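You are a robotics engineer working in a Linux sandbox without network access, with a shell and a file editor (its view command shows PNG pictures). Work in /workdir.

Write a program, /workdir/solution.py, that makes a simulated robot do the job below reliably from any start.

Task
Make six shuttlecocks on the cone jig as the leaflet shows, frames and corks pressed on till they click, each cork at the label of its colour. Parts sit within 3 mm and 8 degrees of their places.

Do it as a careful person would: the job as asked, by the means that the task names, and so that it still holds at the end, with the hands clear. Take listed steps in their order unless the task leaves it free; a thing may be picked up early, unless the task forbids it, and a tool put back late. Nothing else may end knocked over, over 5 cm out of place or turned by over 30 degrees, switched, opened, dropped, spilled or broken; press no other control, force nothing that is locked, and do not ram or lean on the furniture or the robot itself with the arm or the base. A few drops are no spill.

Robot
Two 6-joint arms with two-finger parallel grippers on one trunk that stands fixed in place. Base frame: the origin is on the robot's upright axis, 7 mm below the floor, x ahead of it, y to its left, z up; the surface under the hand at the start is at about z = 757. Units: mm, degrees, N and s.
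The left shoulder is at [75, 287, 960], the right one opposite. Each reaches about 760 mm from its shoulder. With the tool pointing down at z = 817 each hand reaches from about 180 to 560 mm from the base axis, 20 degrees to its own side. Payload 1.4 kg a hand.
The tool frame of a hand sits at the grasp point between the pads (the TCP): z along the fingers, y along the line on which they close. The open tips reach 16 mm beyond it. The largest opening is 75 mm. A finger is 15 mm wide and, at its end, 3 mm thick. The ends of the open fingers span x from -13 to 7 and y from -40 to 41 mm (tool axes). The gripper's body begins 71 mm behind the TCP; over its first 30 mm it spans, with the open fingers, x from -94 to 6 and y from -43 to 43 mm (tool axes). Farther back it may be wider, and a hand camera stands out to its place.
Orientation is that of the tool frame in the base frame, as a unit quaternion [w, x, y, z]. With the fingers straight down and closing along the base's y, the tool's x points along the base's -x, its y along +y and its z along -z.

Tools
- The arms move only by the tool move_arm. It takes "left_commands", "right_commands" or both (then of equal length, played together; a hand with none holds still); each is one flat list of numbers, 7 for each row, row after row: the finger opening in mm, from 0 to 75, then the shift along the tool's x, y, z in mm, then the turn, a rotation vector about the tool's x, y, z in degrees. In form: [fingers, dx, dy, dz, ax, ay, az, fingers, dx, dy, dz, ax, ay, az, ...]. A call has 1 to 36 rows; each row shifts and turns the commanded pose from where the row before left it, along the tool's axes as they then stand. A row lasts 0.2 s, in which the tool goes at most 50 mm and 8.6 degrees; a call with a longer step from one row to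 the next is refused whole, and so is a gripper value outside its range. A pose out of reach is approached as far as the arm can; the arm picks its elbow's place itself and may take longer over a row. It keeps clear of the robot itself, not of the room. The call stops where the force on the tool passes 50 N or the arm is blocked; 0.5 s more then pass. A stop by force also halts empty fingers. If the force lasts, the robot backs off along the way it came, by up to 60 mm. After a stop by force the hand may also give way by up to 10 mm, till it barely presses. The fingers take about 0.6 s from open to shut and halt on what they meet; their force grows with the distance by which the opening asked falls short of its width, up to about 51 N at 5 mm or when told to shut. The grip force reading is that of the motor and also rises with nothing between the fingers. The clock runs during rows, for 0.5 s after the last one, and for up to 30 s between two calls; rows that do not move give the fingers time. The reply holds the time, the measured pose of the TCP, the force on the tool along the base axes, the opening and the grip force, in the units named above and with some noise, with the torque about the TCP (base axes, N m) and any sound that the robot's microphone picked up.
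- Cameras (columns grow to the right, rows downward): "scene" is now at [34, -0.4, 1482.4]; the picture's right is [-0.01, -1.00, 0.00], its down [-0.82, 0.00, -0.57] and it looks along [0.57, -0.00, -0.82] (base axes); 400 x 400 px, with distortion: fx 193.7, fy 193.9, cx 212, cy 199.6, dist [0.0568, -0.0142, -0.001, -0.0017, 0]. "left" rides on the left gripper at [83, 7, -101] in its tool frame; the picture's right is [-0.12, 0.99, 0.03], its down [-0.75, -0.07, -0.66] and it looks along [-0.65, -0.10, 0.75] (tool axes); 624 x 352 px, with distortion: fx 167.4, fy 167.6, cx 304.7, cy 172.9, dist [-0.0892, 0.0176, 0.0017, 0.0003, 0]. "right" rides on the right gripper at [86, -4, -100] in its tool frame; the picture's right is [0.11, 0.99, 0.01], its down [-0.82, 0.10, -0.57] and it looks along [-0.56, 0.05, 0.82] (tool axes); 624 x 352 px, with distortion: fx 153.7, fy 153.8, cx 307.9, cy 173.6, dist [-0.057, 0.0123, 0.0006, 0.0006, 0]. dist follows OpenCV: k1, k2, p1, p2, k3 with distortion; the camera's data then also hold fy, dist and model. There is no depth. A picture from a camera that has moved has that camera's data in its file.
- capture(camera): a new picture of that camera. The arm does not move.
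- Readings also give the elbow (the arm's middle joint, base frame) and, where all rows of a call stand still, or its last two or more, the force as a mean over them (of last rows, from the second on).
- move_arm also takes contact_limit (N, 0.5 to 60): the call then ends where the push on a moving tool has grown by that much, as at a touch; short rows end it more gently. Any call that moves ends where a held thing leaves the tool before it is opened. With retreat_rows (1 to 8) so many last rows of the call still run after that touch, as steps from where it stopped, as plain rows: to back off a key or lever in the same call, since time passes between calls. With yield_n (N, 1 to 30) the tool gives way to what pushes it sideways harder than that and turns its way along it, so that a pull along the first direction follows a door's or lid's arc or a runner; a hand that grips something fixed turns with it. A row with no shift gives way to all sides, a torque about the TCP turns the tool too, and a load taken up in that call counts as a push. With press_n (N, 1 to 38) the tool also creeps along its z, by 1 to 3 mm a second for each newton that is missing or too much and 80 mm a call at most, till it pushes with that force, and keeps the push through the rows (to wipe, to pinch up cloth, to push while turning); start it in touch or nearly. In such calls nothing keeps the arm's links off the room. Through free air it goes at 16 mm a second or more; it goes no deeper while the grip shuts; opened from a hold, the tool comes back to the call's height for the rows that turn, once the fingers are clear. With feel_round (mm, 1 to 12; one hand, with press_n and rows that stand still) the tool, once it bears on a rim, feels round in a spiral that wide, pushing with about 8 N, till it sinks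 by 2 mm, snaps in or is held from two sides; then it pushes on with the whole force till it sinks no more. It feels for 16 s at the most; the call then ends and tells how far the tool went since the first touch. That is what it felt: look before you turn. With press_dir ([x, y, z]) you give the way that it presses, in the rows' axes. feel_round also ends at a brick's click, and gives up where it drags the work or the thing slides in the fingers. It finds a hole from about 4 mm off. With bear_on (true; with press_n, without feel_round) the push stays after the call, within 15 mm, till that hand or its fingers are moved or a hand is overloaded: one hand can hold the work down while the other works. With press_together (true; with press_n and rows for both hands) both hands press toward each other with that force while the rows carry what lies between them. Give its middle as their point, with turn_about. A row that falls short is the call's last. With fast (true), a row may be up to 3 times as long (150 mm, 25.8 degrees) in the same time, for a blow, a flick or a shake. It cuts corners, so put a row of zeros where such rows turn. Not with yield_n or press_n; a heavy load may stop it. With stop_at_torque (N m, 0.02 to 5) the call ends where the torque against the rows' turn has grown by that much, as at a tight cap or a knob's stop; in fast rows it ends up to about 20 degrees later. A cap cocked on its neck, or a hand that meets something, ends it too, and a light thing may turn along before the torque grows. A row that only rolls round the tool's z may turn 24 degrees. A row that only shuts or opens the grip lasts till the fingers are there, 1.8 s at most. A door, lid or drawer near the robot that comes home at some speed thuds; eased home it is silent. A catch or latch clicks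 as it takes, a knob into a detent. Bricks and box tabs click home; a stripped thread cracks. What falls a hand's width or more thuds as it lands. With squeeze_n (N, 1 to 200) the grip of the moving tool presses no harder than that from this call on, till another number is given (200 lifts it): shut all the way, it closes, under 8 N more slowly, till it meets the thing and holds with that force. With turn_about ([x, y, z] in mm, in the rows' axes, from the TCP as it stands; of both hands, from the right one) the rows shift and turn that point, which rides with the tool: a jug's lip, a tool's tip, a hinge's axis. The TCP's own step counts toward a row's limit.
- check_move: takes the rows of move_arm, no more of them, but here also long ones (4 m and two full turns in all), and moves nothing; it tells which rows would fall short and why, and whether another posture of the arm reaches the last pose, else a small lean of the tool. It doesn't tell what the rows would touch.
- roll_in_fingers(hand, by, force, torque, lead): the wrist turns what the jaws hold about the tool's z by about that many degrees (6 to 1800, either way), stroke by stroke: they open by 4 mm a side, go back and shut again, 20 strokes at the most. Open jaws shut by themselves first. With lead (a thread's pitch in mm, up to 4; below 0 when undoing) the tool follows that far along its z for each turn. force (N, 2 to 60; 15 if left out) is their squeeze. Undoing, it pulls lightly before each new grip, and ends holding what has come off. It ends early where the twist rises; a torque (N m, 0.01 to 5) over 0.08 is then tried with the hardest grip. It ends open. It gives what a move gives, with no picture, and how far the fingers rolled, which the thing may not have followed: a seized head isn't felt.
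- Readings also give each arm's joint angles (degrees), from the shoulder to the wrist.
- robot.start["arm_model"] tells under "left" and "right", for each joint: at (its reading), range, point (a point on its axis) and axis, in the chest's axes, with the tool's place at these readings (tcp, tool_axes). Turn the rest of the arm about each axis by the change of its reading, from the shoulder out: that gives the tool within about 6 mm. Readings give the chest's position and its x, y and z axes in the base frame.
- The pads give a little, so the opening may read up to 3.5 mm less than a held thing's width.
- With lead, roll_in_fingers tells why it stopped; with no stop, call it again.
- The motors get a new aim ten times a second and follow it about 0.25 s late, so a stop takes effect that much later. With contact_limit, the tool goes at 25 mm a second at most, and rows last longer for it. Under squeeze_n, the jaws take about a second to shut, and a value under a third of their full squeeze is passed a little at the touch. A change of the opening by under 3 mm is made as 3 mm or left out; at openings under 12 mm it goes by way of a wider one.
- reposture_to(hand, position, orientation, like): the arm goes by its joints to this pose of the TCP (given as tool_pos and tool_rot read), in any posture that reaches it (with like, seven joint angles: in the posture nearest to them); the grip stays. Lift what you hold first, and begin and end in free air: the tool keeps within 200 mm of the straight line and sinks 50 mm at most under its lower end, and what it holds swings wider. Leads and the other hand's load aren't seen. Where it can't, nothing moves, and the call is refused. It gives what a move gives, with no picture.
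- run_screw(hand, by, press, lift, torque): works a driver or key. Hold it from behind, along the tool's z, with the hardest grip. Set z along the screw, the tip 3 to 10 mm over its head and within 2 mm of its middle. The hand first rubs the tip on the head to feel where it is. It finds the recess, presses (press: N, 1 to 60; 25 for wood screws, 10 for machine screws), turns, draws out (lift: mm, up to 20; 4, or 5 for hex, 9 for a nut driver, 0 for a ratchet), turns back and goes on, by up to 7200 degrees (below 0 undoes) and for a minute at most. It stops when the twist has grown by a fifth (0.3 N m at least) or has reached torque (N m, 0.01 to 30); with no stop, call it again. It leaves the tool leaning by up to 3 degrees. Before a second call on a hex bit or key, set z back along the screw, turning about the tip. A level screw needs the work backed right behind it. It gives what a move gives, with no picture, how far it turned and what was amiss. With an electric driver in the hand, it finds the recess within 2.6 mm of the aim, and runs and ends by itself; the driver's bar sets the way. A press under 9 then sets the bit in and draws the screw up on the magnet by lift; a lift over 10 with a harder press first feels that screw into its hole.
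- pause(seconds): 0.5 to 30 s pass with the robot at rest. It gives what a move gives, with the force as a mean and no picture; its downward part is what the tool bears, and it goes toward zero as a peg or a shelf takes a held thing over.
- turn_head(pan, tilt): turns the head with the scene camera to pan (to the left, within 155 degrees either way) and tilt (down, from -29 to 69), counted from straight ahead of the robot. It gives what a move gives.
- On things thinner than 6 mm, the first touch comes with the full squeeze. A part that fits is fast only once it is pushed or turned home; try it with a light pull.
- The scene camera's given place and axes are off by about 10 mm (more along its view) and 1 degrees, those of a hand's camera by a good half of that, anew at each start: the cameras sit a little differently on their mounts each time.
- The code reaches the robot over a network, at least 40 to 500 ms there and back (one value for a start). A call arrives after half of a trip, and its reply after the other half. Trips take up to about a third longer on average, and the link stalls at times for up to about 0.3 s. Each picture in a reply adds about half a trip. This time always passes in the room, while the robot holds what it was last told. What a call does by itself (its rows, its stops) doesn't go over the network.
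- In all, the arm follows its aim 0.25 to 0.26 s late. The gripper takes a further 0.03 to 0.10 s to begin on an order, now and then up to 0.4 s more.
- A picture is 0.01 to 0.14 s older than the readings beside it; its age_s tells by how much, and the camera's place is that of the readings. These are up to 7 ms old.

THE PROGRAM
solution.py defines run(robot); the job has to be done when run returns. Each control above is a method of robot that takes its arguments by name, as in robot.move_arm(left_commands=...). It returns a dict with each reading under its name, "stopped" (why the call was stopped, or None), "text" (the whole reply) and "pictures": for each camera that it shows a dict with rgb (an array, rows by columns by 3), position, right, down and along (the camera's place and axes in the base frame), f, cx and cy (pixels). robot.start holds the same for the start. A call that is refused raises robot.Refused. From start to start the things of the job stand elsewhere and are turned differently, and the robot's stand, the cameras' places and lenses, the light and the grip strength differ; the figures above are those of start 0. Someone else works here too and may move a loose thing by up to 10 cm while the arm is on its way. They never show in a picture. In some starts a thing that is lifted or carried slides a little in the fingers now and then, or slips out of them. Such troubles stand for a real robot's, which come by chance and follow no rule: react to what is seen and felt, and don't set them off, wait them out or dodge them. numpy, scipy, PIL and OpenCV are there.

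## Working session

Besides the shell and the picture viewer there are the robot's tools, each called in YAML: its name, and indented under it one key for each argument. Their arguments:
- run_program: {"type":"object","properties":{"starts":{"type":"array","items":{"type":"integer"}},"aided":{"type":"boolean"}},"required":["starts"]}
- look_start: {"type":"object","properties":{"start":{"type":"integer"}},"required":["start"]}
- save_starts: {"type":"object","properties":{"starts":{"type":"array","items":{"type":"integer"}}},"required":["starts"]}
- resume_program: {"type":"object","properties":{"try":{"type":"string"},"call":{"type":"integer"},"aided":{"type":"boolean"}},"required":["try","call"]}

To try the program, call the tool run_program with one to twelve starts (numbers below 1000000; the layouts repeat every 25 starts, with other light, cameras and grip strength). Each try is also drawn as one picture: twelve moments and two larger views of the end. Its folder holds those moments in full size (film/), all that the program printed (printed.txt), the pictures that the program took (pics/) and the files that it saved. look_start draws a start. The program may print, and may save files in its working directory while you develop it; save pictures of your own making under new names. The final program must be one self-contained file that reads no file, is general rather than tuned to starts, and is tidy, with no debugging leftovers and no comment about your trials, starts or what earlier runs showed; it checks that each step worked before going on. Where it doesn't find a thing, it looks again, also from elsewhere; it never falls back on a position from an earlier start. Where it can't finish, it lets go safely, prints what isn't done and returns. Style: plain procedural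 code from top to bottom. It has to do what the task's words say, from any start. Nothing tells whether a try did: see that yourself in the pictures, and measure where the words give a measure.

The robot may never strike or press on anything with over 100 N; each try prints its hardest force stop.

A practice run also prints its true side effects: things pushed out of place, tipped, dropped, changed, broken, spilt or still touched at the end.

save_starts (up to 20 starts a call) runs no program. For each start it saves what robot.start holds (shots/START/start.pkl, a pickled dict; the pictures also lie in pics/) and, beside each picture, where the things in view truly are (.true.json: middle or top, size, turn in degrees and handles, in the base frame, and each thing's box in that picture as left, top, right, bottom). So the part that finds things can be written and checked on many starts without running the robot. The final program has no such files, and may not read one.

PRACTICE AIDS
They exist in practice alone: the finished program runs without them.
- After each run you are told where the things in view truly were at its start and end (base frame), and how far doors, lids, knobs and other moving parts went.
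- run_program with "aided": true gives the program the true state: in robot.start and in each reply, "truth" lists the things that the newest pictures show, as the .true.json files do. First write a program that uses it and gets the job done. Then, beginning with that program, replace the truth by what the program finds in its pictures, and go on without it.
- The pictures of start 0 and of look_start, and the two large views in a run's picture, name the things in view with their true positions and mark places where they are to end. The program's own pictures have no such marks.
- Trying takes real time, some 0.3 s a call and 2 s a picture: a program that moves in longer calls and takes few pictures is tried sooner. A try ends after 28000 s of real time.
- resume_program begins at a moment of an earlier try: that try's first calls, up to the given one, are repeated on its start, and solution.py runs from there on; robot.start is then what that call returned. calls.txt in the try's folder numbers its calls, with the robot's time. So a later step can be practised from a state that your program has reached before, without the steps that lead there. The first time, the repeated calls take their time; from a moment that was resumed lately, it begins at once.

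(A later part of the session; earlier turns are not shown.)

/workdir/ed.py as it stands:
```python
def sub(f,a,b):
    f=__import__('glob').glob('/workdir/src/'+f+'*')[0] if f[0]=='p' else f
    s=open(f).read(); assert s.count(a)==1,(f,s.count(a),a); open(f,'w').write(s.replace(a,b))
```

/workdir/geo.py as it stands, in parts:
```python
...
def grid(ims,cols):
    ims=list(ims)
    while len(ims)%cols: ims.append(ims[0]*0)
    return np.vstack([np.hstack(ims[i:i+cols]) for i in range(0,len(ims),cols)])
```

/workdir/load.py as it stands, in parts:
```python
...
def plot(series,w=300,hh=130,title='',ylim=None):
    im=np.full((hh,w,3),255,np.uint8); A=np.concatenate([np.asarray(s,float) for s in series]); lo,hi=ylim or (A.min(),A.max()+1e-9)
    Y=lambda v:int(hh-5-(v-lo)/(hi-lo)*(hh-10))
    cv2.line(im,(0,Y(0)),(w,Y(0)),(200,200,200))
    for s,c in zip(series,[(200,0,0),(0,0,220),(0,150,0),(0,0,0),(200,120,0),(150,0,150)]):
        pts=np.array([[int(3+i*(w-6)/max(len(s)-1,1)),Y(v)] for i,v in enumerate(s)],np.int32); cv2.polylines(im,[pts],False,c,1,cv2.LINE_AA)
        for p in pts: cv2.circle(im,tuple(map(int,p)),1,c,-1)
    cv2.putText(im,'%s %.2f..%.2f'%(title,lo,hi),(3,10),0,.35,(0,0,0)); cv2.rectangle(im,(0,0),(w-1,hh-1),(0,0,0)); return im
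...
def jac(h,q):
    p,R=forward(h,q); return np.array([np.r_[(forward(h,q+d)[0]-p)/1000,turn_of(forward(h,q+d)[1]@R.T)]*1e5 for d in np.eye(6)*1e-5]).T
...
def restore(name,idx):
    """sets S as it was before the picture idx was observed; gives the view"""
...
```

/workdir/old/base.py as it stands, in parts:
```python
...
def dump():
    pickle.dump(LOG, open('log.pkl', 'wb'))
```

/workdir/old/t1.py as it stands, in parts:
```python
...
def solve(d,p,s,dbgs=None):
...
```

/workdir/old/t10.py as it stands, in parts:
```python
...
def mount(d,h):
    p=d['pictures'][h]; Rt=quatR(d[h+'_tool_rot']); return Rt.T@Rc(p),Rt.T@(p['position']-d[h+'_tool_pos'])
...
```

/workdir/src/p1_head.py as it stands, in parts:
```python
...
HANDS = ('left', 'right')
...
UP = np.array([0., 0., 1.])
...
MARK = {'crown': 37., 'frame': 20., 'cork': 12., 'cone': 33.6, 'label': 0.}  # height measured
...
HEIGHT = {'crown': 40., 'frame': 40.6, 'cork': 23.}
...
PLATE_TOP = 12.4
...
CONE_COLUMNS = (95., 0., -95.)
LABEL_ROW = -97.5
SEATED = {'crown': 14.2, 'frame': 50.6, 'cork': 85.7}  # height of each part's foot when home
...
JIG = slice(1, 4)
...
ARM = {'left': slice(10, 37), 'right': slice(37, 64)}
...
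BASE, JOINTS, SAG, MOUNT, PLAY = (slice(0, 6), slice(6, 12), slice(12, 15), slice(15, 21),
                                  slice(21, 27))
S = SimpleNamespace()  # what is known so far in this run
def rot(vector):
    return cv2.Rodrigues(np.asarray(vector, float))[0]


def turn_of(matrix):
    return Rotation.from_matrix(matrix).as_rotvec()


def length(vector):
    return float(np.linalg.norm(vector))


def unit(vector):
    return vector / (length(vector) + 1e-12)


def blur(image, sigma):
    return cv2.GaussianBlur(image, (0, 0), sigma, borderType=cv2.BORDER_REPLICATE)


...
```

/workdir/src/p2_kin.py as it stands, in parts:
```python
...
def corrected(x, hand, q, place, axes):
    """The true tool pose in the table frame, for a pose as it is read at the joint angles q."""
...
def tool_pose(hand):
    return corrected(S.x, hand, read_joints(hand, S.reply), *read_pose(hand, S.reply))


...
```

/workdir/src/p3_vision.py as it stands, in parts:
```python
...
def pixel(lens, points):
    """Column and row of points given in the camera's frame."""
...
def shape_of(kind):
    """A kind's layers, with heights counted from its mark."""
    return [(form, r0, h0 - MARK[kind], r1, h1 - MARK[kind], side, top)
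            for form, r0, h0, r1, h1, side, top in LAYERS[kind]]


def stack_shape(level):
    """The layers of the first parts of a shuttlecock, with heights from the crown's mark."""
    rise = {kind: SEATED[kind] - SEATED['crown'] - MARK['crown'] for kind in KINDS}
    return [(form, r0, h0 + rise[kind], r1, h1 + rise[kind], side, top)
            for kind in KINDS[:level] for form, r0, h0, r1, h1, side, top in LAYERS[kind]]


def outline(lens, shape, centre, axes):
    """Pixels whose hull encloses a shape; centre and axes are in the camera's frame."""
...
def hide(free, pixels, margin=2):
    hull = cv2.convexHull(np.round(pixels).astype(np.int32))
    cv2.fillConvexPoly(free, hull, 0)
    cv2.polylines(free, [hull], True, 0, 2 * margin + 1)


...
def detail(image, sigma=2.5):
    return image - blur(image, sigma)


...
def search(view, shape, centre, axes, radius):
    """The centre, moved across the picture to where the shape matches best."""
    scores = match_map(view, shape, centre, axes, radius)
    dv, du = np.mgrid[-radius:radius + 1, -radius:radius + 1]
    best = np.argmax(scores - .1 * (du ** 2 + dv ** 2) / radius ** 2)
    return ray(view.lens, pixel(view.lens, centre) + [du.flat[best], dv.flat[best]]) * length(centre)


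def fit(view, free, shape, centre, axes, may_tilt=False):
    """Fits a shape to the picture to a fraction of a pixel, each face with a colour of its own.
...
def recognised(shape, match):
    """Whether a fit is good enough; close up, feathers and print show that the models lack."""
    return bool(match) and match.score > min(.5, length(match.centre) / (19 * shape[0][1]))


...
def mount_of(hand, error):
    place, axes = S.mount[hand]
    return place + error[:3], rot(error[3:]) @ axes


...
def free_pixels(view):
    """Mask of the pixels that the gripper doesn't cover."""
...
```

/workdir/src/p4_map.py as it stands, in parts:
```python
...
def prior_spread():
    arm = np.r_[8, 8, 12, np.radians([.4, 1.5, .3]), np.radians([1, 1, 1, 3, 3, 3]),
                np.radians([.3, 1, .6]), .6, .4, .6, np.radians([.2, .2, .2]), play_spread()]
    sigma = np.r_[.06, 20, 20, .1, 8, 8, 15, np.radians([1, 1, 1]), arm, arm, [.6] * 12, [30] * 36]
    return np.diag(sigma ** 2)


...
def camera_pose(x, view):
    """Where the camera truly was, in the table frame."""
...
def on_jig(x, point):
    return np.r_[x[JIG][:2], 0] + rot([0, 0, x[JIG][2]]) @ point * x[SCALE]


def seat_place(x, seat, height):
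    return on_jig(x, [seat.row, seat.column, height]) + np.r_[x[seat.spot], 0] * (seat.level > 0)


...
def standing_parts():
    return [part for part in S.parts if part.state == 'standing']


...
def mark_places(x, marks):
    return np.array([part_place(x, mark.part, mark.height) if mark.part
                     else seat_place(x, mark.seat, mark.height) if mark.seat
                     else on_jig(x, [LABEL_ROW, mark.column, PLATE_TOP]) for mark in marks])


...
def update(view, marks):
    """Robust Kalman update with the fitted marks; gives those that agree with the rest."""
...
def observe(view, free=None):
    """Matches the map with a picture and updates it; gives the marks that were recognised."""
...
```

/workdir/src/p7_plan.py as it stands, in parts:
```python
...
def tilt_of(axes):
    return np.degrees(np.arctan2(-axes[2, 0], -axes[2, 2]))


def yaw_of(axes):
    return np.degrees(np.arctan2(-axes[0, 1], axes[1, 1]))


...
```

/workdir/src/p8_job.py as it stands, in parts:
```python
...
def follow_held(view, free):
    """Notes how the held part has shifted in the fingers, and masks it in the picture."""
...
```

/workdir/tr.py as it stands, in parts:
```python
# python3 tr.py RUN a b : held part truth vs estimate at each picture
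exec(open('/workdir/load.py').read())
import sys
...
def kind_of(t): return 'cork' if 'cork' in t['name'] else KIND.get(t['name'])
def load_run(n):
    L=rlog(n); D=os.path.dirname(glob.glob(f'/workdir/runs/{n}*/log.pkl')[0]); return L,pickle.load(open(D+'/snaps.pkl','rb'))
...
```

View /workdir/v/a.png

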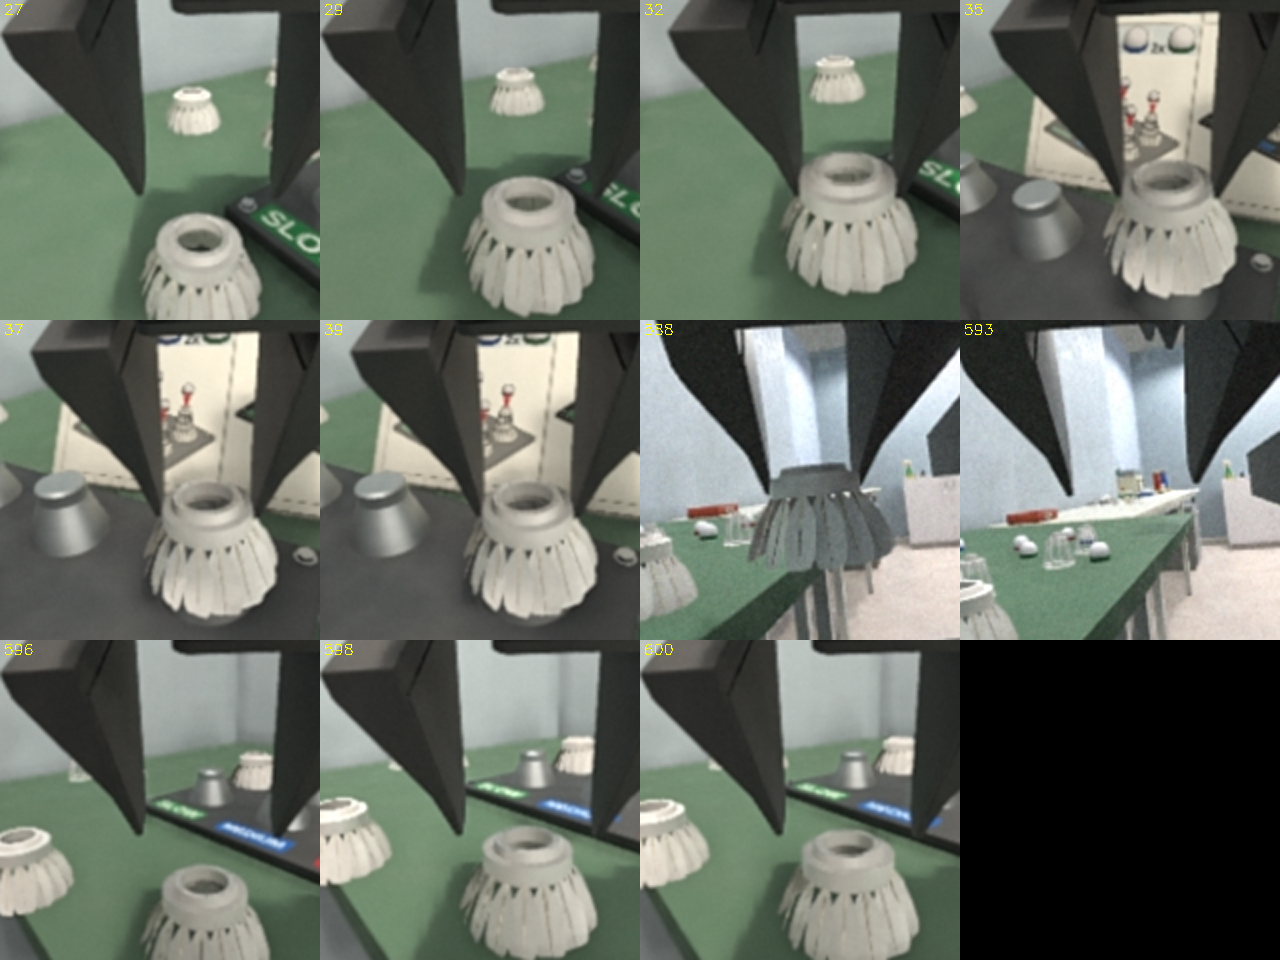

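```bash
cd /workdir && cat > t22.py <<'EOF'
exec(open('/workdir/tr.py').read().split("if __name__")[0])
def gauge(d,z0):
    """affine map from the base frame to the map, from the things in view"""
    A,B=[],[]
    mine=[(p.kind,S.x[p.spot]) for p in standing_parts()]+[('crown',seat_place(S.x,s,0)[:2]) for s in S.seats if s.level]
    for t in d.get('truth',[]):
        for k,xy in mine:
            if k==kind_of(t) and length(xy-t['centre'][:2])<22: A.append(t['centre'][:2]); B.append(xy)
    return A,B
def episodes(n):
    L,SN=load_run(n); z0=np.mean([t['foot_top_z'][0] for t in L[0][2]['truth']]); I=sorted(SN); eps=[]; prev=None
    for i,j in zip(I,I[1:]):
        if L[i][1]['camera']=='scene': continue
        st=pickle.loads(SN[i]); vars(S).update(st); S.x=pickle.loads(SN[j])['x']; h=L[i][1]['camera']
        if not S.held: prev=None; last=i; continue
        if prev is None: eps.append(dict(kind=S.held.part.kind,h=h,w=S.held.width,grasp=last,rows=[])); prev=1
        A,B=[],[]
        for k in I:
            if abs(k-i)<25: a,b=gauge(L[k][2],z0); A+=a;B+=b
        M,_=cv2.estimateAffinePartial2D(np.array(A),np.array(B),ransacReprojThreshold=2)
        p,R=tool_pose(h); est=p+R@(S.held.foot+S.held.axes[:,2]*HEIGHT[S.held.part.kind]/2*S.x[0])
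        T=[(np.r_[M@np.r_[t['centre'][:2],1],t['centre'][2]-z0],t['tilt']) for t in L[i][2]['truth'] if kind_of(t)==S.held.part.kind]
        if not T: continue
        c,tl=min(T,key=lambda t:length(t[0]-est))
        if length(c-est)<30: eps[-1]['rows'].append((i,(c-est)@rot([0,0,np.radians(yaw_of(R))]),tl,S.reply[h+'_opening'],tilt_of(R)))
    return eps
if __name__=='__main__':
  for n in sys.argv[1:]:
    E=episodes(n); pickle.dump(E,open(f'/tmp/ep_{n}.pkl','wb')); ok=[]
    for e in E:
        if not e['rows']: continue
        r=e['rows'][min(1,len(e['rows'])-1)]
        if length(r[1])>1.9 or r[2]>2: print(n,e['kind'],e['h'][0],e['grasp'],r[0],r[1],'tilt',r[2],'w',e['w'],r[3],'lean %.0f'%r[4],len(e['rows']))
        else: ok.append(r[1])
    print(n,'ok',len(ok),np.mean(ok,0),np.std(ok,0))
EOF
python3 t22.py 016_start{0,1,2,3,4,5,7,8}
```

```text
016_start0 frame r 213 218 [-3.5  1.5  3.4] tilt 1 w 10.1 10.1 lean 32 10
016_start0 cork r 403 406 [ 1.4  0.3 -1.5] tilt 1 w 24.9 24.9 lean 13 1
016_start0 cork r 499 504 [1.  2.9 0.6] tilt 0 w 25.6 25.6 lean 27 11
016_start0 cork r 539 544 [-0.3  0.3 -3. ] tilt 0 w 25.6 25.6 lean 28 4
016_start0 ok 15 [-0.3  0.2  0. ] [0.6 0.4 0.5]
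016_start1 crown l 51 56 [-2.2 -0.2  1.4] tilt 0 w 42.4 42.4 lean 16 7
016_start1 crown l 77 82 [-2.7  1.3  1. ] tilt 0 w 42.2 42.2 lean 32 8
016_start1 cork r 333 338 [-2.4  0.1 -0.7] tilt 0 w 26.2 26.2 lean 20 164
016_start1 cork l 721 726 [-1.9 -0.4 -0.6] tilt 0 w 26.8 26.8 lean 16 6
016_start1 cork r 792 797 [ 2.6 -0.6 -1.1] tilt 0 w 26.8 26.8 lean 32 21
016_start1 ok 11 [ 0.2  0.  -0.1] [0.6 0.2 0.6]
016_start2 cork r 364 369 [-5.  11.1 -4.1] tilt 0 w 27.0 27.0 lean 32 19
016_start2 cork r 440 444 [-1.5 -1.6 -0.9] tilt 0 w 26.3 26.3 lean 12 1
016_start2 cork r 531 537 [-0.7  1.1 -1.7] tilt 1 w 26.3 26.3 lean 33 4
016_start2 ok 14 [ 0.2  0.3 -0.2] [0.6 0.7 0.6]
016_start3 cork r 392 397 [-0.  -0.9 -2.1] tilt 1 w 24.2 24.2 lean 23 4
016_start3 ok 16 [-0.   0.3 -0.1] [0.7 0.6 0.5]
016_start4 cork r 355 359 [-3.4  2.  -0.3] tilt 1 w 23.8 23.4 lean 36 1
016_start4 cork r 468 473 [-1.8  0.8 -1. ] tilt 0 w 23.8 23.8 lean 24 2
016_start4 ok 17 [-0.2 -0.  -0.3] [0.8 0.6 0.5]
016_start5 crown r 32 37 [ 3.6 -0.4 -5.9] tilt 2 w 38.0 36.6 lean 24 258
016_start5 crown l 565 570 [-0.1  3.2  1.1] tilt 0 w 37.0 37.0 lean 32 3
016_start5 crown l 584 588 [-0.9  2.4  2.7] tilt 0 w 36.6 36.6 lean 56 1
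016_start5 crown r 603 608 [ 2.5  1.  -1.5] tilt 0 w 37.6 37.6 lean 36 3
016_start5 crown r 663 668 [ 2.   1.2 -4.4] tilt 1 w 37.0 36.3 lean 20 63
016_start5 frame r 882 887 [ 2.  -0.2 -1.1] tilt 0 w 9.2 9.2 lean 12 2
016_start5 cork r 932 938 [-4.9  3.5 -2.6] tilt 0 w 23.8 23.8 lean 36 198
016_start5 cork r 1345 1348 [-1.7 -0.3 -1. ] tilt 0 w 23.8 23.8 lean 11 1
016_start5 cork l 1361 1366 [ 2.8  0.6 -1.9] tilt 0 w 23.8 23.8 lean 32 14
016_start5 cork r 1460 1465 [-3.2  1.5 -2. ] tilt 1 w 23.8 23.8 lean 32 58
016_start5 ok 9 [ 0.5  0.1 -0.7] [0.6 0.3 0.8]
016_start7 crown l 31 36 [ 1.9  0.3 -3.2] tilt 1 w 38.6 38.6 lean 12 4
016_start7 frame l 166 171 [-0.4 -0.8 -1.7] tilt 0 w 9.1 9.1 lean 15 4
016_start7 frame r 217 222 [-0.   1.1 -2.2] tilt 0 w 8.9 8.9 lean 29 2
016_start7 frame l 264 269 [ 1.6 -0.3 -2.5] tilt 0 w 9.1 9.1 lean 12 3
016_start7 cork l 351 356 [-0.4 -1.  -3.7] tilt 0 w 23.9 23.9 lean 17 4
016_start7 cork r 375 378 [ 1.   1.6 -0.5] tilt 0 w 24.2 24.2 lean 12 1
016_start7 cork l 391 396 [ 0.8  1.1 -2.6] tilt 1 w 24.1 24.1 lean 24 5
016_start7 cork l 482 487 [ 0.8  0.9 -2.2] tilt 0 w 23.8 23.8 lean 12 2
016_start7 ok 12 [ 0.2  0.3 -0.8] [0.8 0.5 0.4]
016_start8 crown l 86 91 [-1.1  0.9  1.6] tilt 0 w 43.4 43.4 lean 12 2
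016_start8 cork r 303 308 [ 1.5  0.3 -1.6] tilt 0 w 26.6 26.6 lean 24 7
016_start8 ok 10 [0.  0.1 0.1] [0.8 0.6 0.9]
```

```bash
cd /workdir && cat > ov.py <<'EOF'
# python3 ov.py scale cols RUN:idx,idx ... [crop]
exec(open('/workdir/load.py').read())
import sys
np.set_printoptions(precision=1)
_update=update
def update(view,marks):
    global LAST; LAST=marks; return _update(view,marks)
def overlay(n,i,sc,quiet=False):
    v=restore(n,i); before=tool_pose(v.camera)[0] if v.camera!='scene' else 0; f=free_pixels(v)
    if S.held and v.camera!='scene': follow_held(v,f)
    f0=f.copy(); ag=observe(v,f)
    im=cv2.resize(v.rgb[...,::-1].astype(np.uint8),None,fx=sc,fy=sc,interpolation=cv2.INTER_CUBIC)
    def hull(shape,c,a,col): cv2.polylines(im,[cv2.convexHull(np.round(((outline(v.lens,shape,c,a)+.5)*sc-.5)*8).astype(np.int32))],True,col,1,cv2.LINE_AA,3)
    eye,ax=camera_pose(S.x,v); txt=[]
    for m in LAST:
        c=(mark_places(S.x,[m])[0]-eye)@ax; hull(m.shape,c,ax.T@rot([0,0,S.x[JIG][2]]),(0,255,0) if any(m is a for a in ag) else (0,0,255))
        r=m.fit.centre-c; txt.append('%s%d d%.0f s%.2f r%.1f/%.1f'%(m.shape[0][0][:2],len(m.shape),length(c),m.fit.score,length(np.cross(r,unit(c))),r@unit(c)))
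    if S.held and v.camera!='scene':
        p,R=tool_pose(v.camera); k=S.held.part.kind; hull(shape_of(k),(p+R@(S.held.foot+MARK[k]*S.x[0]*S.held.axes[:,2])-eye)@ax,ax.T@R@S.held.axes,(255,255,0))
    if not quiet: print(n,i,'moved',(tool_pose(v.camera)[0]-before) if v.camera!='scene' else '','; '.join(txt))
    return im[::-1,::-1] if v.camera!='scene' else im
if __name__=='__main__':
    sc=float(sys.argv[1]); crop=[int(int(v)*sc) for v in sys.argv[-1].split(',')] if ':' not in sys.argv[-1] else None; ims=[]
    for a in sys.argv[3:]:
        if ':' in a:
            n,I=a.split(':')
            for i in I.split(','):
                im=overlay(n,int(i),sc); im=(im[crop[1]:crop[3],crop[0]:crop[2]] if crop else im).copy(); cv2.putText(im,n[4:]+':'+i,(3,14),0,.5,(0,255,255)); ims.append(im)
    cv2.imwrite('/workdir/v/a.png',grid(ims,int(sys.argv[2])))
EOF
python3 ov.py 1.5 3 016_start2:364,367,369 016_start5:932,936,938 016_start0:213,216,218 160,100,480,320; python3 tr.py 016_start2 358 372
```

```text
016_start2 364 moved [-0.1  0.2  0.2] dr2 d109 s0.71 r0.1/-0.1; dr2 d145 s0.60 r4.3/1.1; dr2 d169 s0.74 r0.1/-0.2
016_start2 367 moved [-0.7 -0.4 -1.4] 
016_start2 369 moved [-0. -0. -0.] 
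016_start5 932 moved [-1.4  1.4 -1.9] dr2 d132 s0.59 r0.9/-4.7
016_start5 936 moved [ 1.4 -2.   0.4] sk9 d123 s0.66 r0.2/1.0; sk2 d154 s0.77 r0.2/1.6; sk9 d162 s0.52 r0.2/0.2; sk9 d185 s0.66 r0.2/1.6; la1 d208 s0.53 r0.0/5.4; sk9 d213 s0.74 r0.5/0.2
016_start5 938 moved [0.3 0.  0.3] sk9 d119 s0.65 r0.1/0.8; sk2 d152 s0.77 r0.2/1.4; sk9 d159 s0.51 r0.2/-0.3; sk9 d181 s0.66 r0.2/1.5; la1 d204 s0.50 r0.0/5.8; sk9 d210 s0.74 r0.5/-0.4
016_start0 213 moved [-0.4 -0.5 -0.3] sk9 d77 s0.30 r0.1/-0.3; ri5 d149 s0.49 r0.2/-3.1
016_start0 216 moved [-5.6  3.  -0.6] sk4 d145 s0.74 r0.5/4.3; sk9 d158 s0.37 r2.4/4.0; sk4 d176 s0.50 r0.5/2.3; sk4 d212 s0.76 r0.4/5.9; sk9 d235 s0.71 r0.6/1.7; ri5 d324 s0.89 r0.9/-0.7
016_start0 218 moved [-0.5 -0.1 -0.6] sk4 d134 s0.76 r0.5/4.4; sk9 d146 s0.37 r2.7/3.5; sk4 d166 s0.32 r0.5/-1.6; sk4 d205 s0.74 r0.2/5.5; sk9 d227 s0.74 r0.3/3.9; la1 d231 s0.63 r0.3/4.4; ri5 d317 s0.87 r0.8/-4.7
359 r tcp [ 598.  -324.4   51.2] tilt 32 op 59.9 foot - | cork[ 609 -318  761] t0 cork[ 549 -377  761] t0
361 r tcp [ 598.3 -323.9   38.5] tilt 32 op 42.9 foot - | cork[ 609 -318  761] t0 cork[ 549 -377  761] t0
364 r tcp [ 599.4 -323.8   17.8] tilt 32 op 27.0 foot - | cork[ 609 -319  761] t0 cork[ 549 -377  761] t0
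367 r tcp [563.8  33.1 126.5] tilt 32 op 27.0 foot [568.2  34.8 108.5] | cork[555  49 863] t1 frame[572  40 823] t0
369 r tcp [564.3  32.2 118. ] tilt 32 op 27.0 foot [568.7  33.9  99.9] | cork[561  45 857] t0 frame[573  39 823] t0
371 r tcp [563.6  33.9 115.4] tilt 32 op 27.0 foot [568.1  35.7  97.4] | cork[564  46 857] t0 frame[573  39 823] t0
```

View /workdir/v/a.png

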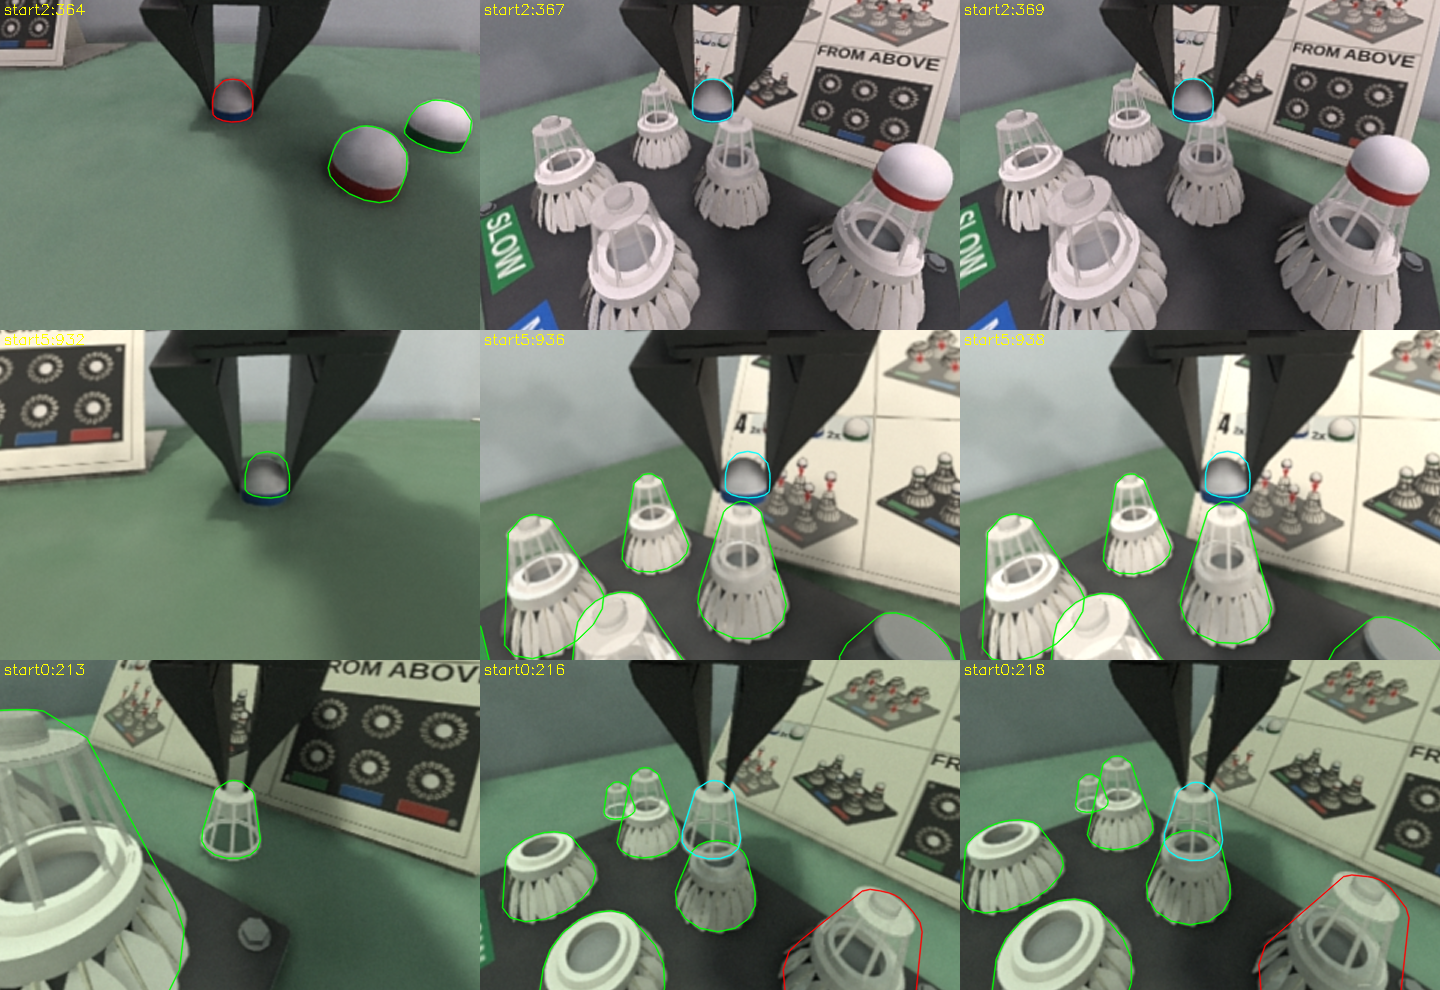

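```bash
cd /workdir && python3 - <<'EOF'
from ed import sub
sub('p3','''def detail(image, sigma=2.5):
    return image - blur(image, sigma)
''','''def detail(image, sigma):
    return image - blur(image, sigma)


def free_detail(image, free):
    """The fine detail of the free pixels, untouched by what covers the others."""
    mask = free.astype(np.float32)
    return (image - blur(image * mask[..., None], 2.5) / (blur(mask, 2.5)[..., None] + 1e-6)) * mask[..., None]
''')
sub('p3',"data = detail((view.chroma if shape[0][0] == 'label' else view.rgb)[area])","data = free_detail((view.chroma if shape[0][0] == 'label' else view.rgb)[area], free[area])")
sub('p3',"basis = detail(blur(terms, .7))[used]","basis = free_detail(blur(terms, .7), free[area])[used]")
sub('p3',"slope = detail(blur(change @ colours.astype(np.float32), .7))[used]","slope = free_detail(blur(change @ colours.astype(np.float32), .7), free[area])[used]")
EOF
cat > ds.py <<'EOF'
# true camera poses for the pictures of aided runs -> ds/RUN.pkl
import os; os.environ['OMP_NUM_THREADS']=os.environ['OPENBLAS_NUM_THREADS']='1'
exec(open('/workdir/tr.py').read().split("if __name__")[0]); cv2.setNumThreads(1)
def true_world(L,SN):
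    z0=np.mean([t['foot_top_z'][0] for t in L[0][2]['truth']])
    vars(S).update(pickle.loads(SN[max(SN)])); A=[];B=[]
    for n,kw,d in L:
        for t in d.get('truth') or []:
            if kind_of(t)=='crown' and t['tilt']==0 and abs(t['foot_top_z'][0]-z0-14.2*S.x[0])<1.3:
                for s in S.seats:
                    if length(seat_place(S.x,s,0)[:2]-t['centre'][:2])<30: A.append((s.row,s.column)); B.append(t['centre'][:2])
    A=np.array(A);B=np.array(B); U=np.unique(A,axis=0); V=np.array([np.median(B[(A==u).all(1)],0) for u in U])
    a=U@[1,1j];b=V@[1,1j]; k=np.vdot(a-a.mean(),b-b.mean())/np.vdot(a-a.mean(),a-a.mean()); o=b.mean()-k*a.mean(); sc=abs(k)
    H={'crown':20,'frame':20.3,'cork':11.5}
    z0=np.mean([v for t in L[0][2]['truth'] for v in (t['foot_top_z'][0],t['centre'][2]-H[kind_of(t)]*sc,t['foot_top_z'][1]-2*H[kind_of(t)]*sc)])
    return z0,sc,np.array([o.real,o.imag,np.angle(k)])
def pnp(eye,ax,P,F,prior=(15,.08)):
    e0,a0=eye.copy(),ax.copy(); W=[]
    for f in F:
        d=length(f.centre); u=f.centre/d; W.append(np.linalg.inv(np.linalg.cholesky(f.spread[:3,:3]+.2**2*np.eye(3))))
    for it in range(12):
        J=[];r=[]
        for p,f,w in zip(P,F,W):
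            res=w@(f.centre-(p-eye)@ax); k=1/np.sqrt(1+res@res/(5 if it>3 else 100)); v=p-eye
            J.append(k*w@ax.T@np.c_[-np.eye(3),np.cross(np.eye(3),v)*-1*-1*-1*-1 if 0 else -np.cross(np.eye(3),v).T]); r.append(k*res)
        s=np.r_[[prior[0]]*3,[prior[1]]*3]; J.append(np.diag(1/s)); r.append(np.r_[e0-eye,turn_of(a0@ax.T)]/s)
        J=np.vstack(J); r=np.concatenate(r); C=np.linalg.inv(J.T@J); m=C@J.T@r; eye=eye+m[:3]; ax=rot(m[3:])@ax
    return eye,ax,C
def true_marks(d,z0,sc,jig,tcp):
    x=S.x.copy(); x[0]=sc; x[JIG]=jig; M=[]
    for t in d['truth']:
        k=kind_of(t)
        if k and t['tilt']==0 and abs(t['foot_top_z'][0]-z0)<1.2: M.append((k,shape_of(k),np.r_[t['centre'][:2],MARK[k]*sc]))
    for s in S.seats:
        M.append(('st%d'%s.level,stack_shape(s.level),on_jig(x,[s.row,s.column,SEATED['crown']+MARK['crown']])) if s.level else ('cone',shape_of('cone'),on_jig(x,[s.row,s.column,PLATE_TOP+MARK['cone']])))
    return M+[('label',shape_of('label'),on_jig(x,[LABEL_ROW,c,PLATE_TOP])) for c in CONE_COLUMNS]
def fit_all(v,free,M,eye,ax,turn,radius):
    free=free.copy(); out=[]; A=ax.T@rot([0,0,turn])
    for k,sh,p in sorted(M,key=lambda m:length(m[2]-eye)):
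        c=(p-eye)@ax
        if c[2]<.2*length(c): continue
        if length(c)<480 and unit(c)@A[:,2]<-.17 and np.all(np.abs(pixel(v.lens,c)-v.lens.size/2)<v.lens.size/2-8):
            f=fit(v,free,sh,SEARCH(v,free,sh,c,A,radius) if radius else c,A)
            if recognised(sh,f): out.append((k,p,f))
        if k!='label': hide(free,outline(v.lens,sh,c,A),1)
    return out
SEARCH=lambda v,free,sh,c,A,r: search(v,sh,c,A,r)
if __name__=='__main__':
  for n in sys.argv[1:]:
    L,SN=load_run(n); z0,sc,jig=true_world(L,SN); rows=[]; run_=0
    for i in sorted(SN):
        h=L[i][1]['camera']
        if h=='scene': continue
        st=pickle.loads(SN[i]); run_=run_+1 if st['held'] else 0
        if run_>5: continue
        v=restore(n,i)
        if i<25: S.x=pickle.loads(SN[min(k for k in SN if k>24)])['x']
        free=free_pixels(v)
        if S.held: follow_held(v,free)
        eye,ax=camera_pose(S.x,v); G=rot([0,0,jig[2]-S.x[JIG][2]]); eye=G@(eye-np.r_[S.x[JIG][:2],0])+np.r_[jig[:2],0]; ax=G@ax
        M=true_marks(L[i][2],z0,sc,jig,None); mount=mount_of(h,S.x[ARM[h]][MOUNT]); S.x[0]=sc
        for radius in (16,4,0):
            o=fit_all(v,free,M,eye,ax,jig[2],radius); eye,ax,C=pnp(eye,ax,[a[1] for a in o],[a[2] for a in o])
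        rows.append(dict(i=i,h=h,eye=eye,ax=ax,C=C,fits=o,q=v.joints,cam=(v.place,v.axes),given=S.mount[h],mount=mount,held=S.held.part.kind if S.held else None,op=v.opening))
    pickle.dump(dict(z0=z0,sc=sc,jig=jig,rows=rows),open(f'/workdir/ds/{n}.pkl','wb')); print(n,len(rows),round(z0,1),round(sc,3),flush=True)
EOF
mkdir -p ds; (python3 ds.py 016_start{0,1,2,3} & python3 ds.py 016_start{4,5,7,8}; wait)
```

```text
016_start4 152 749.9 0.941
016_start0 158 756.8 0.998
016_start5 148 741.5 0.933
016_start1 146 758.0 1.044
016_start7 160 746.9 0.955
016_start2 143 748.8 1.057
016_start8 103 756.3 1.061
016_start3 130 752.9 0.951
```

```bash
cd /workdir && cat > t23.py <<'EOF'
exec(open('/workdir/load.py').read()); np.set_printoptions(precision=2)
R=[]
for f in sorted(glob.glob('ds/016*.pkl')):
    D=pickle.load(open(f,'rb'))
    for r in D['rows']:
        if len(r['fits'])>=7:
            for k,p,ft in r['fits']:
                e=r['eye']+r['ax']@ft.centre-p; u=unit(p-r['eye']); s=unit(np.cross(UP,u)); w=np.cross(u,s)
                R.append((k,length(ft.centre),np.degrees(np.arcsin(-u[2])),e@s,e@w,100*(e@u)/length(ft.centre),ft.score))
K=np.array([r[0] for r in R]); A=np.array([r[1:] for r in R])
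mad=lambda a:1.48*np.median(np.abs(a-np.median(a,0)),0)
for k in ('crown','frame','cork','cone','label','st1','st2','st3'):
    for lo,hi in ((0,110),(110,170),(170,280),(280,500)):
        a=A[(K==k)&(A[:,0]>=lo)&(A[:,0]<hi)]
        if len(a)>5: print(k,lo,len(a),'med',np.median(a[:,2:5],0),'mad',mad(a[:,2:5]),'out %.2f'%np.mean(np.hypot(a[:,2],a[:,3])>1+a[:,0]/300),'score',np.percentile(a[:,5],[5,50]))
EOF
python3 t23.py
```

```text
crown 110 111 med [ 0.04 -0.1   2.66] mad [0.21 0.14 0.89] out 0.00 score [0.32 0.57]
crown 170 144 med [ 0.04 -0.16  2.57] mad [0.26 0.24 0.6 ] out 0.00 score [0.56 0.77]
crown 280 259 med [ 0.02 -0.1   2.36] mad [0.33 0.23 0.92] out 0.00 score [0.59 0.8 ]
frame 110 92 med [-0.    0.06  0.33] mad [0.21 0.18 0.27] out 0.00 score [0.57 0.7 ]
frame 170 330 med [0.05 0.03 0.17] mad [0.22 0.19 0.34] out 0.00 score [0.62 0.79]
frame 280 527 med [-0.03 -0.02 -0.19] mad [0.27 0.21 0.48] out 0.00 score [0.6  0.82]
cork 110 31 med [0.05 0.01 0.22] mad [0.18 0.15 0.59] out 0.00 score [0.86 0.92]
cork 170 188 med [0.02 0.1  0.75] mad [0.26 0.22 0.8 ] out 0.00 score [0.8  0.92]
cork 280 501 med [-0.06  0.09  1.13] mad [0.34 0.22 0.81] out 0.00 score [0.77 0.93]
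cone 0 19 med [0.1  0.   2.07] mad [0.07 0.16 0.62] out 0.00 score [0.31 0.55]
cone 110 85 med [0.15 0.05 2.14] mad [0.2  0.17 2.1 ] out 0.00 score [0.34 0.66]
cone 170 347 med [-0.01  0.06  0.71] mad [0.31 0.25 1.45] out 0.00 score [0.51 0.67]
cone 280 409 med [-0.22 -0.27  0.57] mad [0.46 0.35 1.74] out 0.00 score [0.53 0.69]
label 110 64 med [ 0.02 -0.02  1.53] mad [0.13 0.23 0.33] out 0.02 score [0.37 0.48]
label 170 743 med [ 0.06 -0.    1.3 ] mad [0.15 0.17 0.69] out 0.01 score [0.39 0.64]
label 280 556 med [ 0.08  0.03 -0.23] mad [0.19 0.18 1.54] out 0.00 score [0.55 0.8 ]
st1 110 144 med [-0.02 -0.02  2.21] mad [0.25 0.22 0.53] out 0.00 score [0.53 0.7 ]
st1 170 459 med [-0.06 -0.03  2.12] mad [0.34 0.23 0.87] out 0.01 score [0.53 0.73]
st1 280 350 med [ 0.   -0.02  1.83] mad [0.32 0.16 0.96] out 0.00 score [0.55 0.72]
st2 110 76 med [-0.01  0.06  1.29] mad [0.22 0.2  0.33] out 0.00 score [0.41 0.6 ]
st2 170 426 med [-0.03  0.03  1.32] mad [0.32 0.2  0.62] out 0.00 score [0.48 0.64]
st2 280 255 med [0.03 0.07 0.87] mad [0.32 0.22 0.77] out 0.00 score [0.53 0.72]
st3 110 11 med [ 0.15 -0.    0.8 ] mad [0.14 0.07 0.09] out 0.00 score [0.52 0.56]
st3 170 123 med [-0.16  0.06  0.54] mad [0.23 0.18 0.56] out 0.00 score [0.53 0.67]
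st3 280 51 med [-0.16  0.1   0.54] mad [0.42 0.24 0.6 ] out 0.00 score [0.59 0.78]
```

```bash
cd /workdir && cat > t24.py <<'EOF'
exec(open('/workdir/load.py').read()); np.set_printoptions(precision=2)
from scipy.optimize import least_squares
def rows_of(f,h):
    D=pickle.load(open(f,'rb')); out=[]
    for r in D['rows']:
        if r['h']==h and len(r['fits'])>=4 and np.sqrt(np.trace(r['C'][3:,3:]))<np.radians(.6):
            ax=r['cam'][1]@r['given'][1].T; r['read']=(r['cam'][0]-ax@r['given'][0],ax); out.append(r)
    return out
def model_fit(rows,h):
    mp,ma=rows[0]['mount']
    def full(p):
        x=np.zeros(112); x[ARM[h]][:21]=p; return x
    def dq(p):
        o=[]
        for r in rows:
            pl,ax=corrected(full(p),h,r['q'],*r['read']); A=r['ax']@(rot(p[18:21])@ma).T; P=r['eye']-A@(mp+p[15:18])
            o.append(r['Ji']@np.r_[(P-pl)/1000,turn_of(A@ax.T)])
        return np.degrees(o)
    for r in rows: r['Ji']=np.linalg.inv(jac(h,r['q']))
    sg=np.sqrt(np.diag(prior_spread()))[ARM[h]][:21]; p=np.zeros(21); w=np.array([.15,.15,.2,.3,.3,.3])
    for it in range(3):
        r0=dq(p); J=np.stack([(dq(p+s)-r0)*100 for s in np.diag(sg*.01)],-1)/w[:,None]; J=J.reshape(-1,21); r0=(r0/w).ravel(); k=1/(1+r0**2/4) if it else np.ones(len(r0))
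        p=p-sg*np.linalg.solve(J.T*k@J+np.eye(21),J.T*k@r0+p/sg)
    return p,dq(p)
if __name__=='__main__':
  ims=[]
  for f in sorted(glob.glob('ds/016*.pkl')):
    for h in HANDS:
        rows=rows_of(f,h); p,d=model_fit(rows,h); print(f[7:-4],h[0],len(rows),'sd',d.std(0),'max',np.abs(d).max(0),'mount',p[15:18])
        if h=='right' and f[-5] in '0125': ims.append(plot(list(d.T),700,240,f[7:-4]+' j1 r j2 b j3 g j4 k j5 o j6 m',(-2,2)))
        pickle.dump((rows,d),open('/tmp/dq_%s_%s.pkl'%(f[7:-4],h),'wb'))
  cv2.imwrite('v/a.png',grid(ims,2)[...,::-1])
EOF
python3 t24.py
```

```text
start0 l 59 sd [0.1  0.22 0.36 0.28 0.11 0.15] max [0.36 0.96 1.46 1.   0.29 0.59] mount [-0.61 -0.05 -0.04]
start0 r 75 sd [0.26 0.66 1.04 0.61 0.14 0.31] max [0.71 2.33 3.75 1.68 0.35 0.72] mount [-1.16  1.51 -1.2 ]
start1 l 54 sd [0.11 0.81 1.51 1.12 0.17 0.13] max [0.38 5.3  9.89 7.27 0.67 0.44] mount [-0.02  0.18 -0.22]
start1 r 64 sd [0.11 0.39 0.68 0.52 0.2  0.15] max [0.39 1.43 2.45 1.45 0.93 0.77] mount [ 0.92 -0.08  1.56]
start2 l 48 sd [0.1  0.39 0.67 0.54 0.2  0.1 ] max [0.3  1.06 1.78 1.51 0.51 0.25] mount [-0.6   0.32  0.65]
start2 r 62 sd [0.51 0.56 1.16 0.68 0.16 0.33] max [1.6  1.85 4.41 2.18 0.33 0.81] mount [ 1.34 -0.14  1.4 ]
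start3 l 51 sd [0.07 0.28 0.44 0.33 0.11 0.1 ] max [0.18 0.96 1.65 1.25 0.31 0.25] mount [-0.14  0.25 -0.56]
start3 r 52 sd [0.1  0.39 0.71 0.55 0.21 0.15] max [0.27 0.99 1.63 1.22 0.78 0.4 ] mount [ 0.13 -0.    1.26]
start4 l 68 sd [0.08 0.23 0.37 0.25 0.12 0.09] max [0.19 0.63 1.14 0.8  0.34 0.2 ] mount [ 0.15  0.42 -0.1 ]
start4 r 46 sd [0.07 0.39 0.78 0.55 0.13 0.09] max [0.16 1.59 3.47 1.84 0.31 0.2 ] mount [ 0.15  0.03 -0.17]
start5 l 38 sd [0.1  0.22 0.4  0.33 0.1  0.08] max [0.44 0.71 1.34 0.86 0.42 0.24] mount [-0.26  0.26 -0.13]
start5 r 91 sd [0.1  0.52 1.01 0.69 0.18 0.12] max [0.33 2.1  4.44 2.5  0.48 0.42] mount [ 1.02 -0.44  0.53]
start7 l 77 sd [0.35 0.54 0.87 0.79 0.22 0.39] max [1.04 1.34 3.   2.64 0.85 0.87] mount [4.76 0.05 0.48]
start7 r 41 sd [0.13 0.86 1.53 0.98 0.19 0.24] max [0.36 2.85 4.84 2.28 0.49 0.63] mount [0.71 0.46 0.89]
start8 l 29 sd [0.08 0.16 0.29 0.26 0.11 0.11] max [0.27 0.48 0.68 0.69 0.32 0.38] mount [-0.39  0.37 -0.41]
start8 r 44 sd [0.15 0.27 0.5  0.52 0.2  0.23] max [0.46 0.57 1.27 1.14 0.47 0.61] mount [0.62 0.19 0.57]
```

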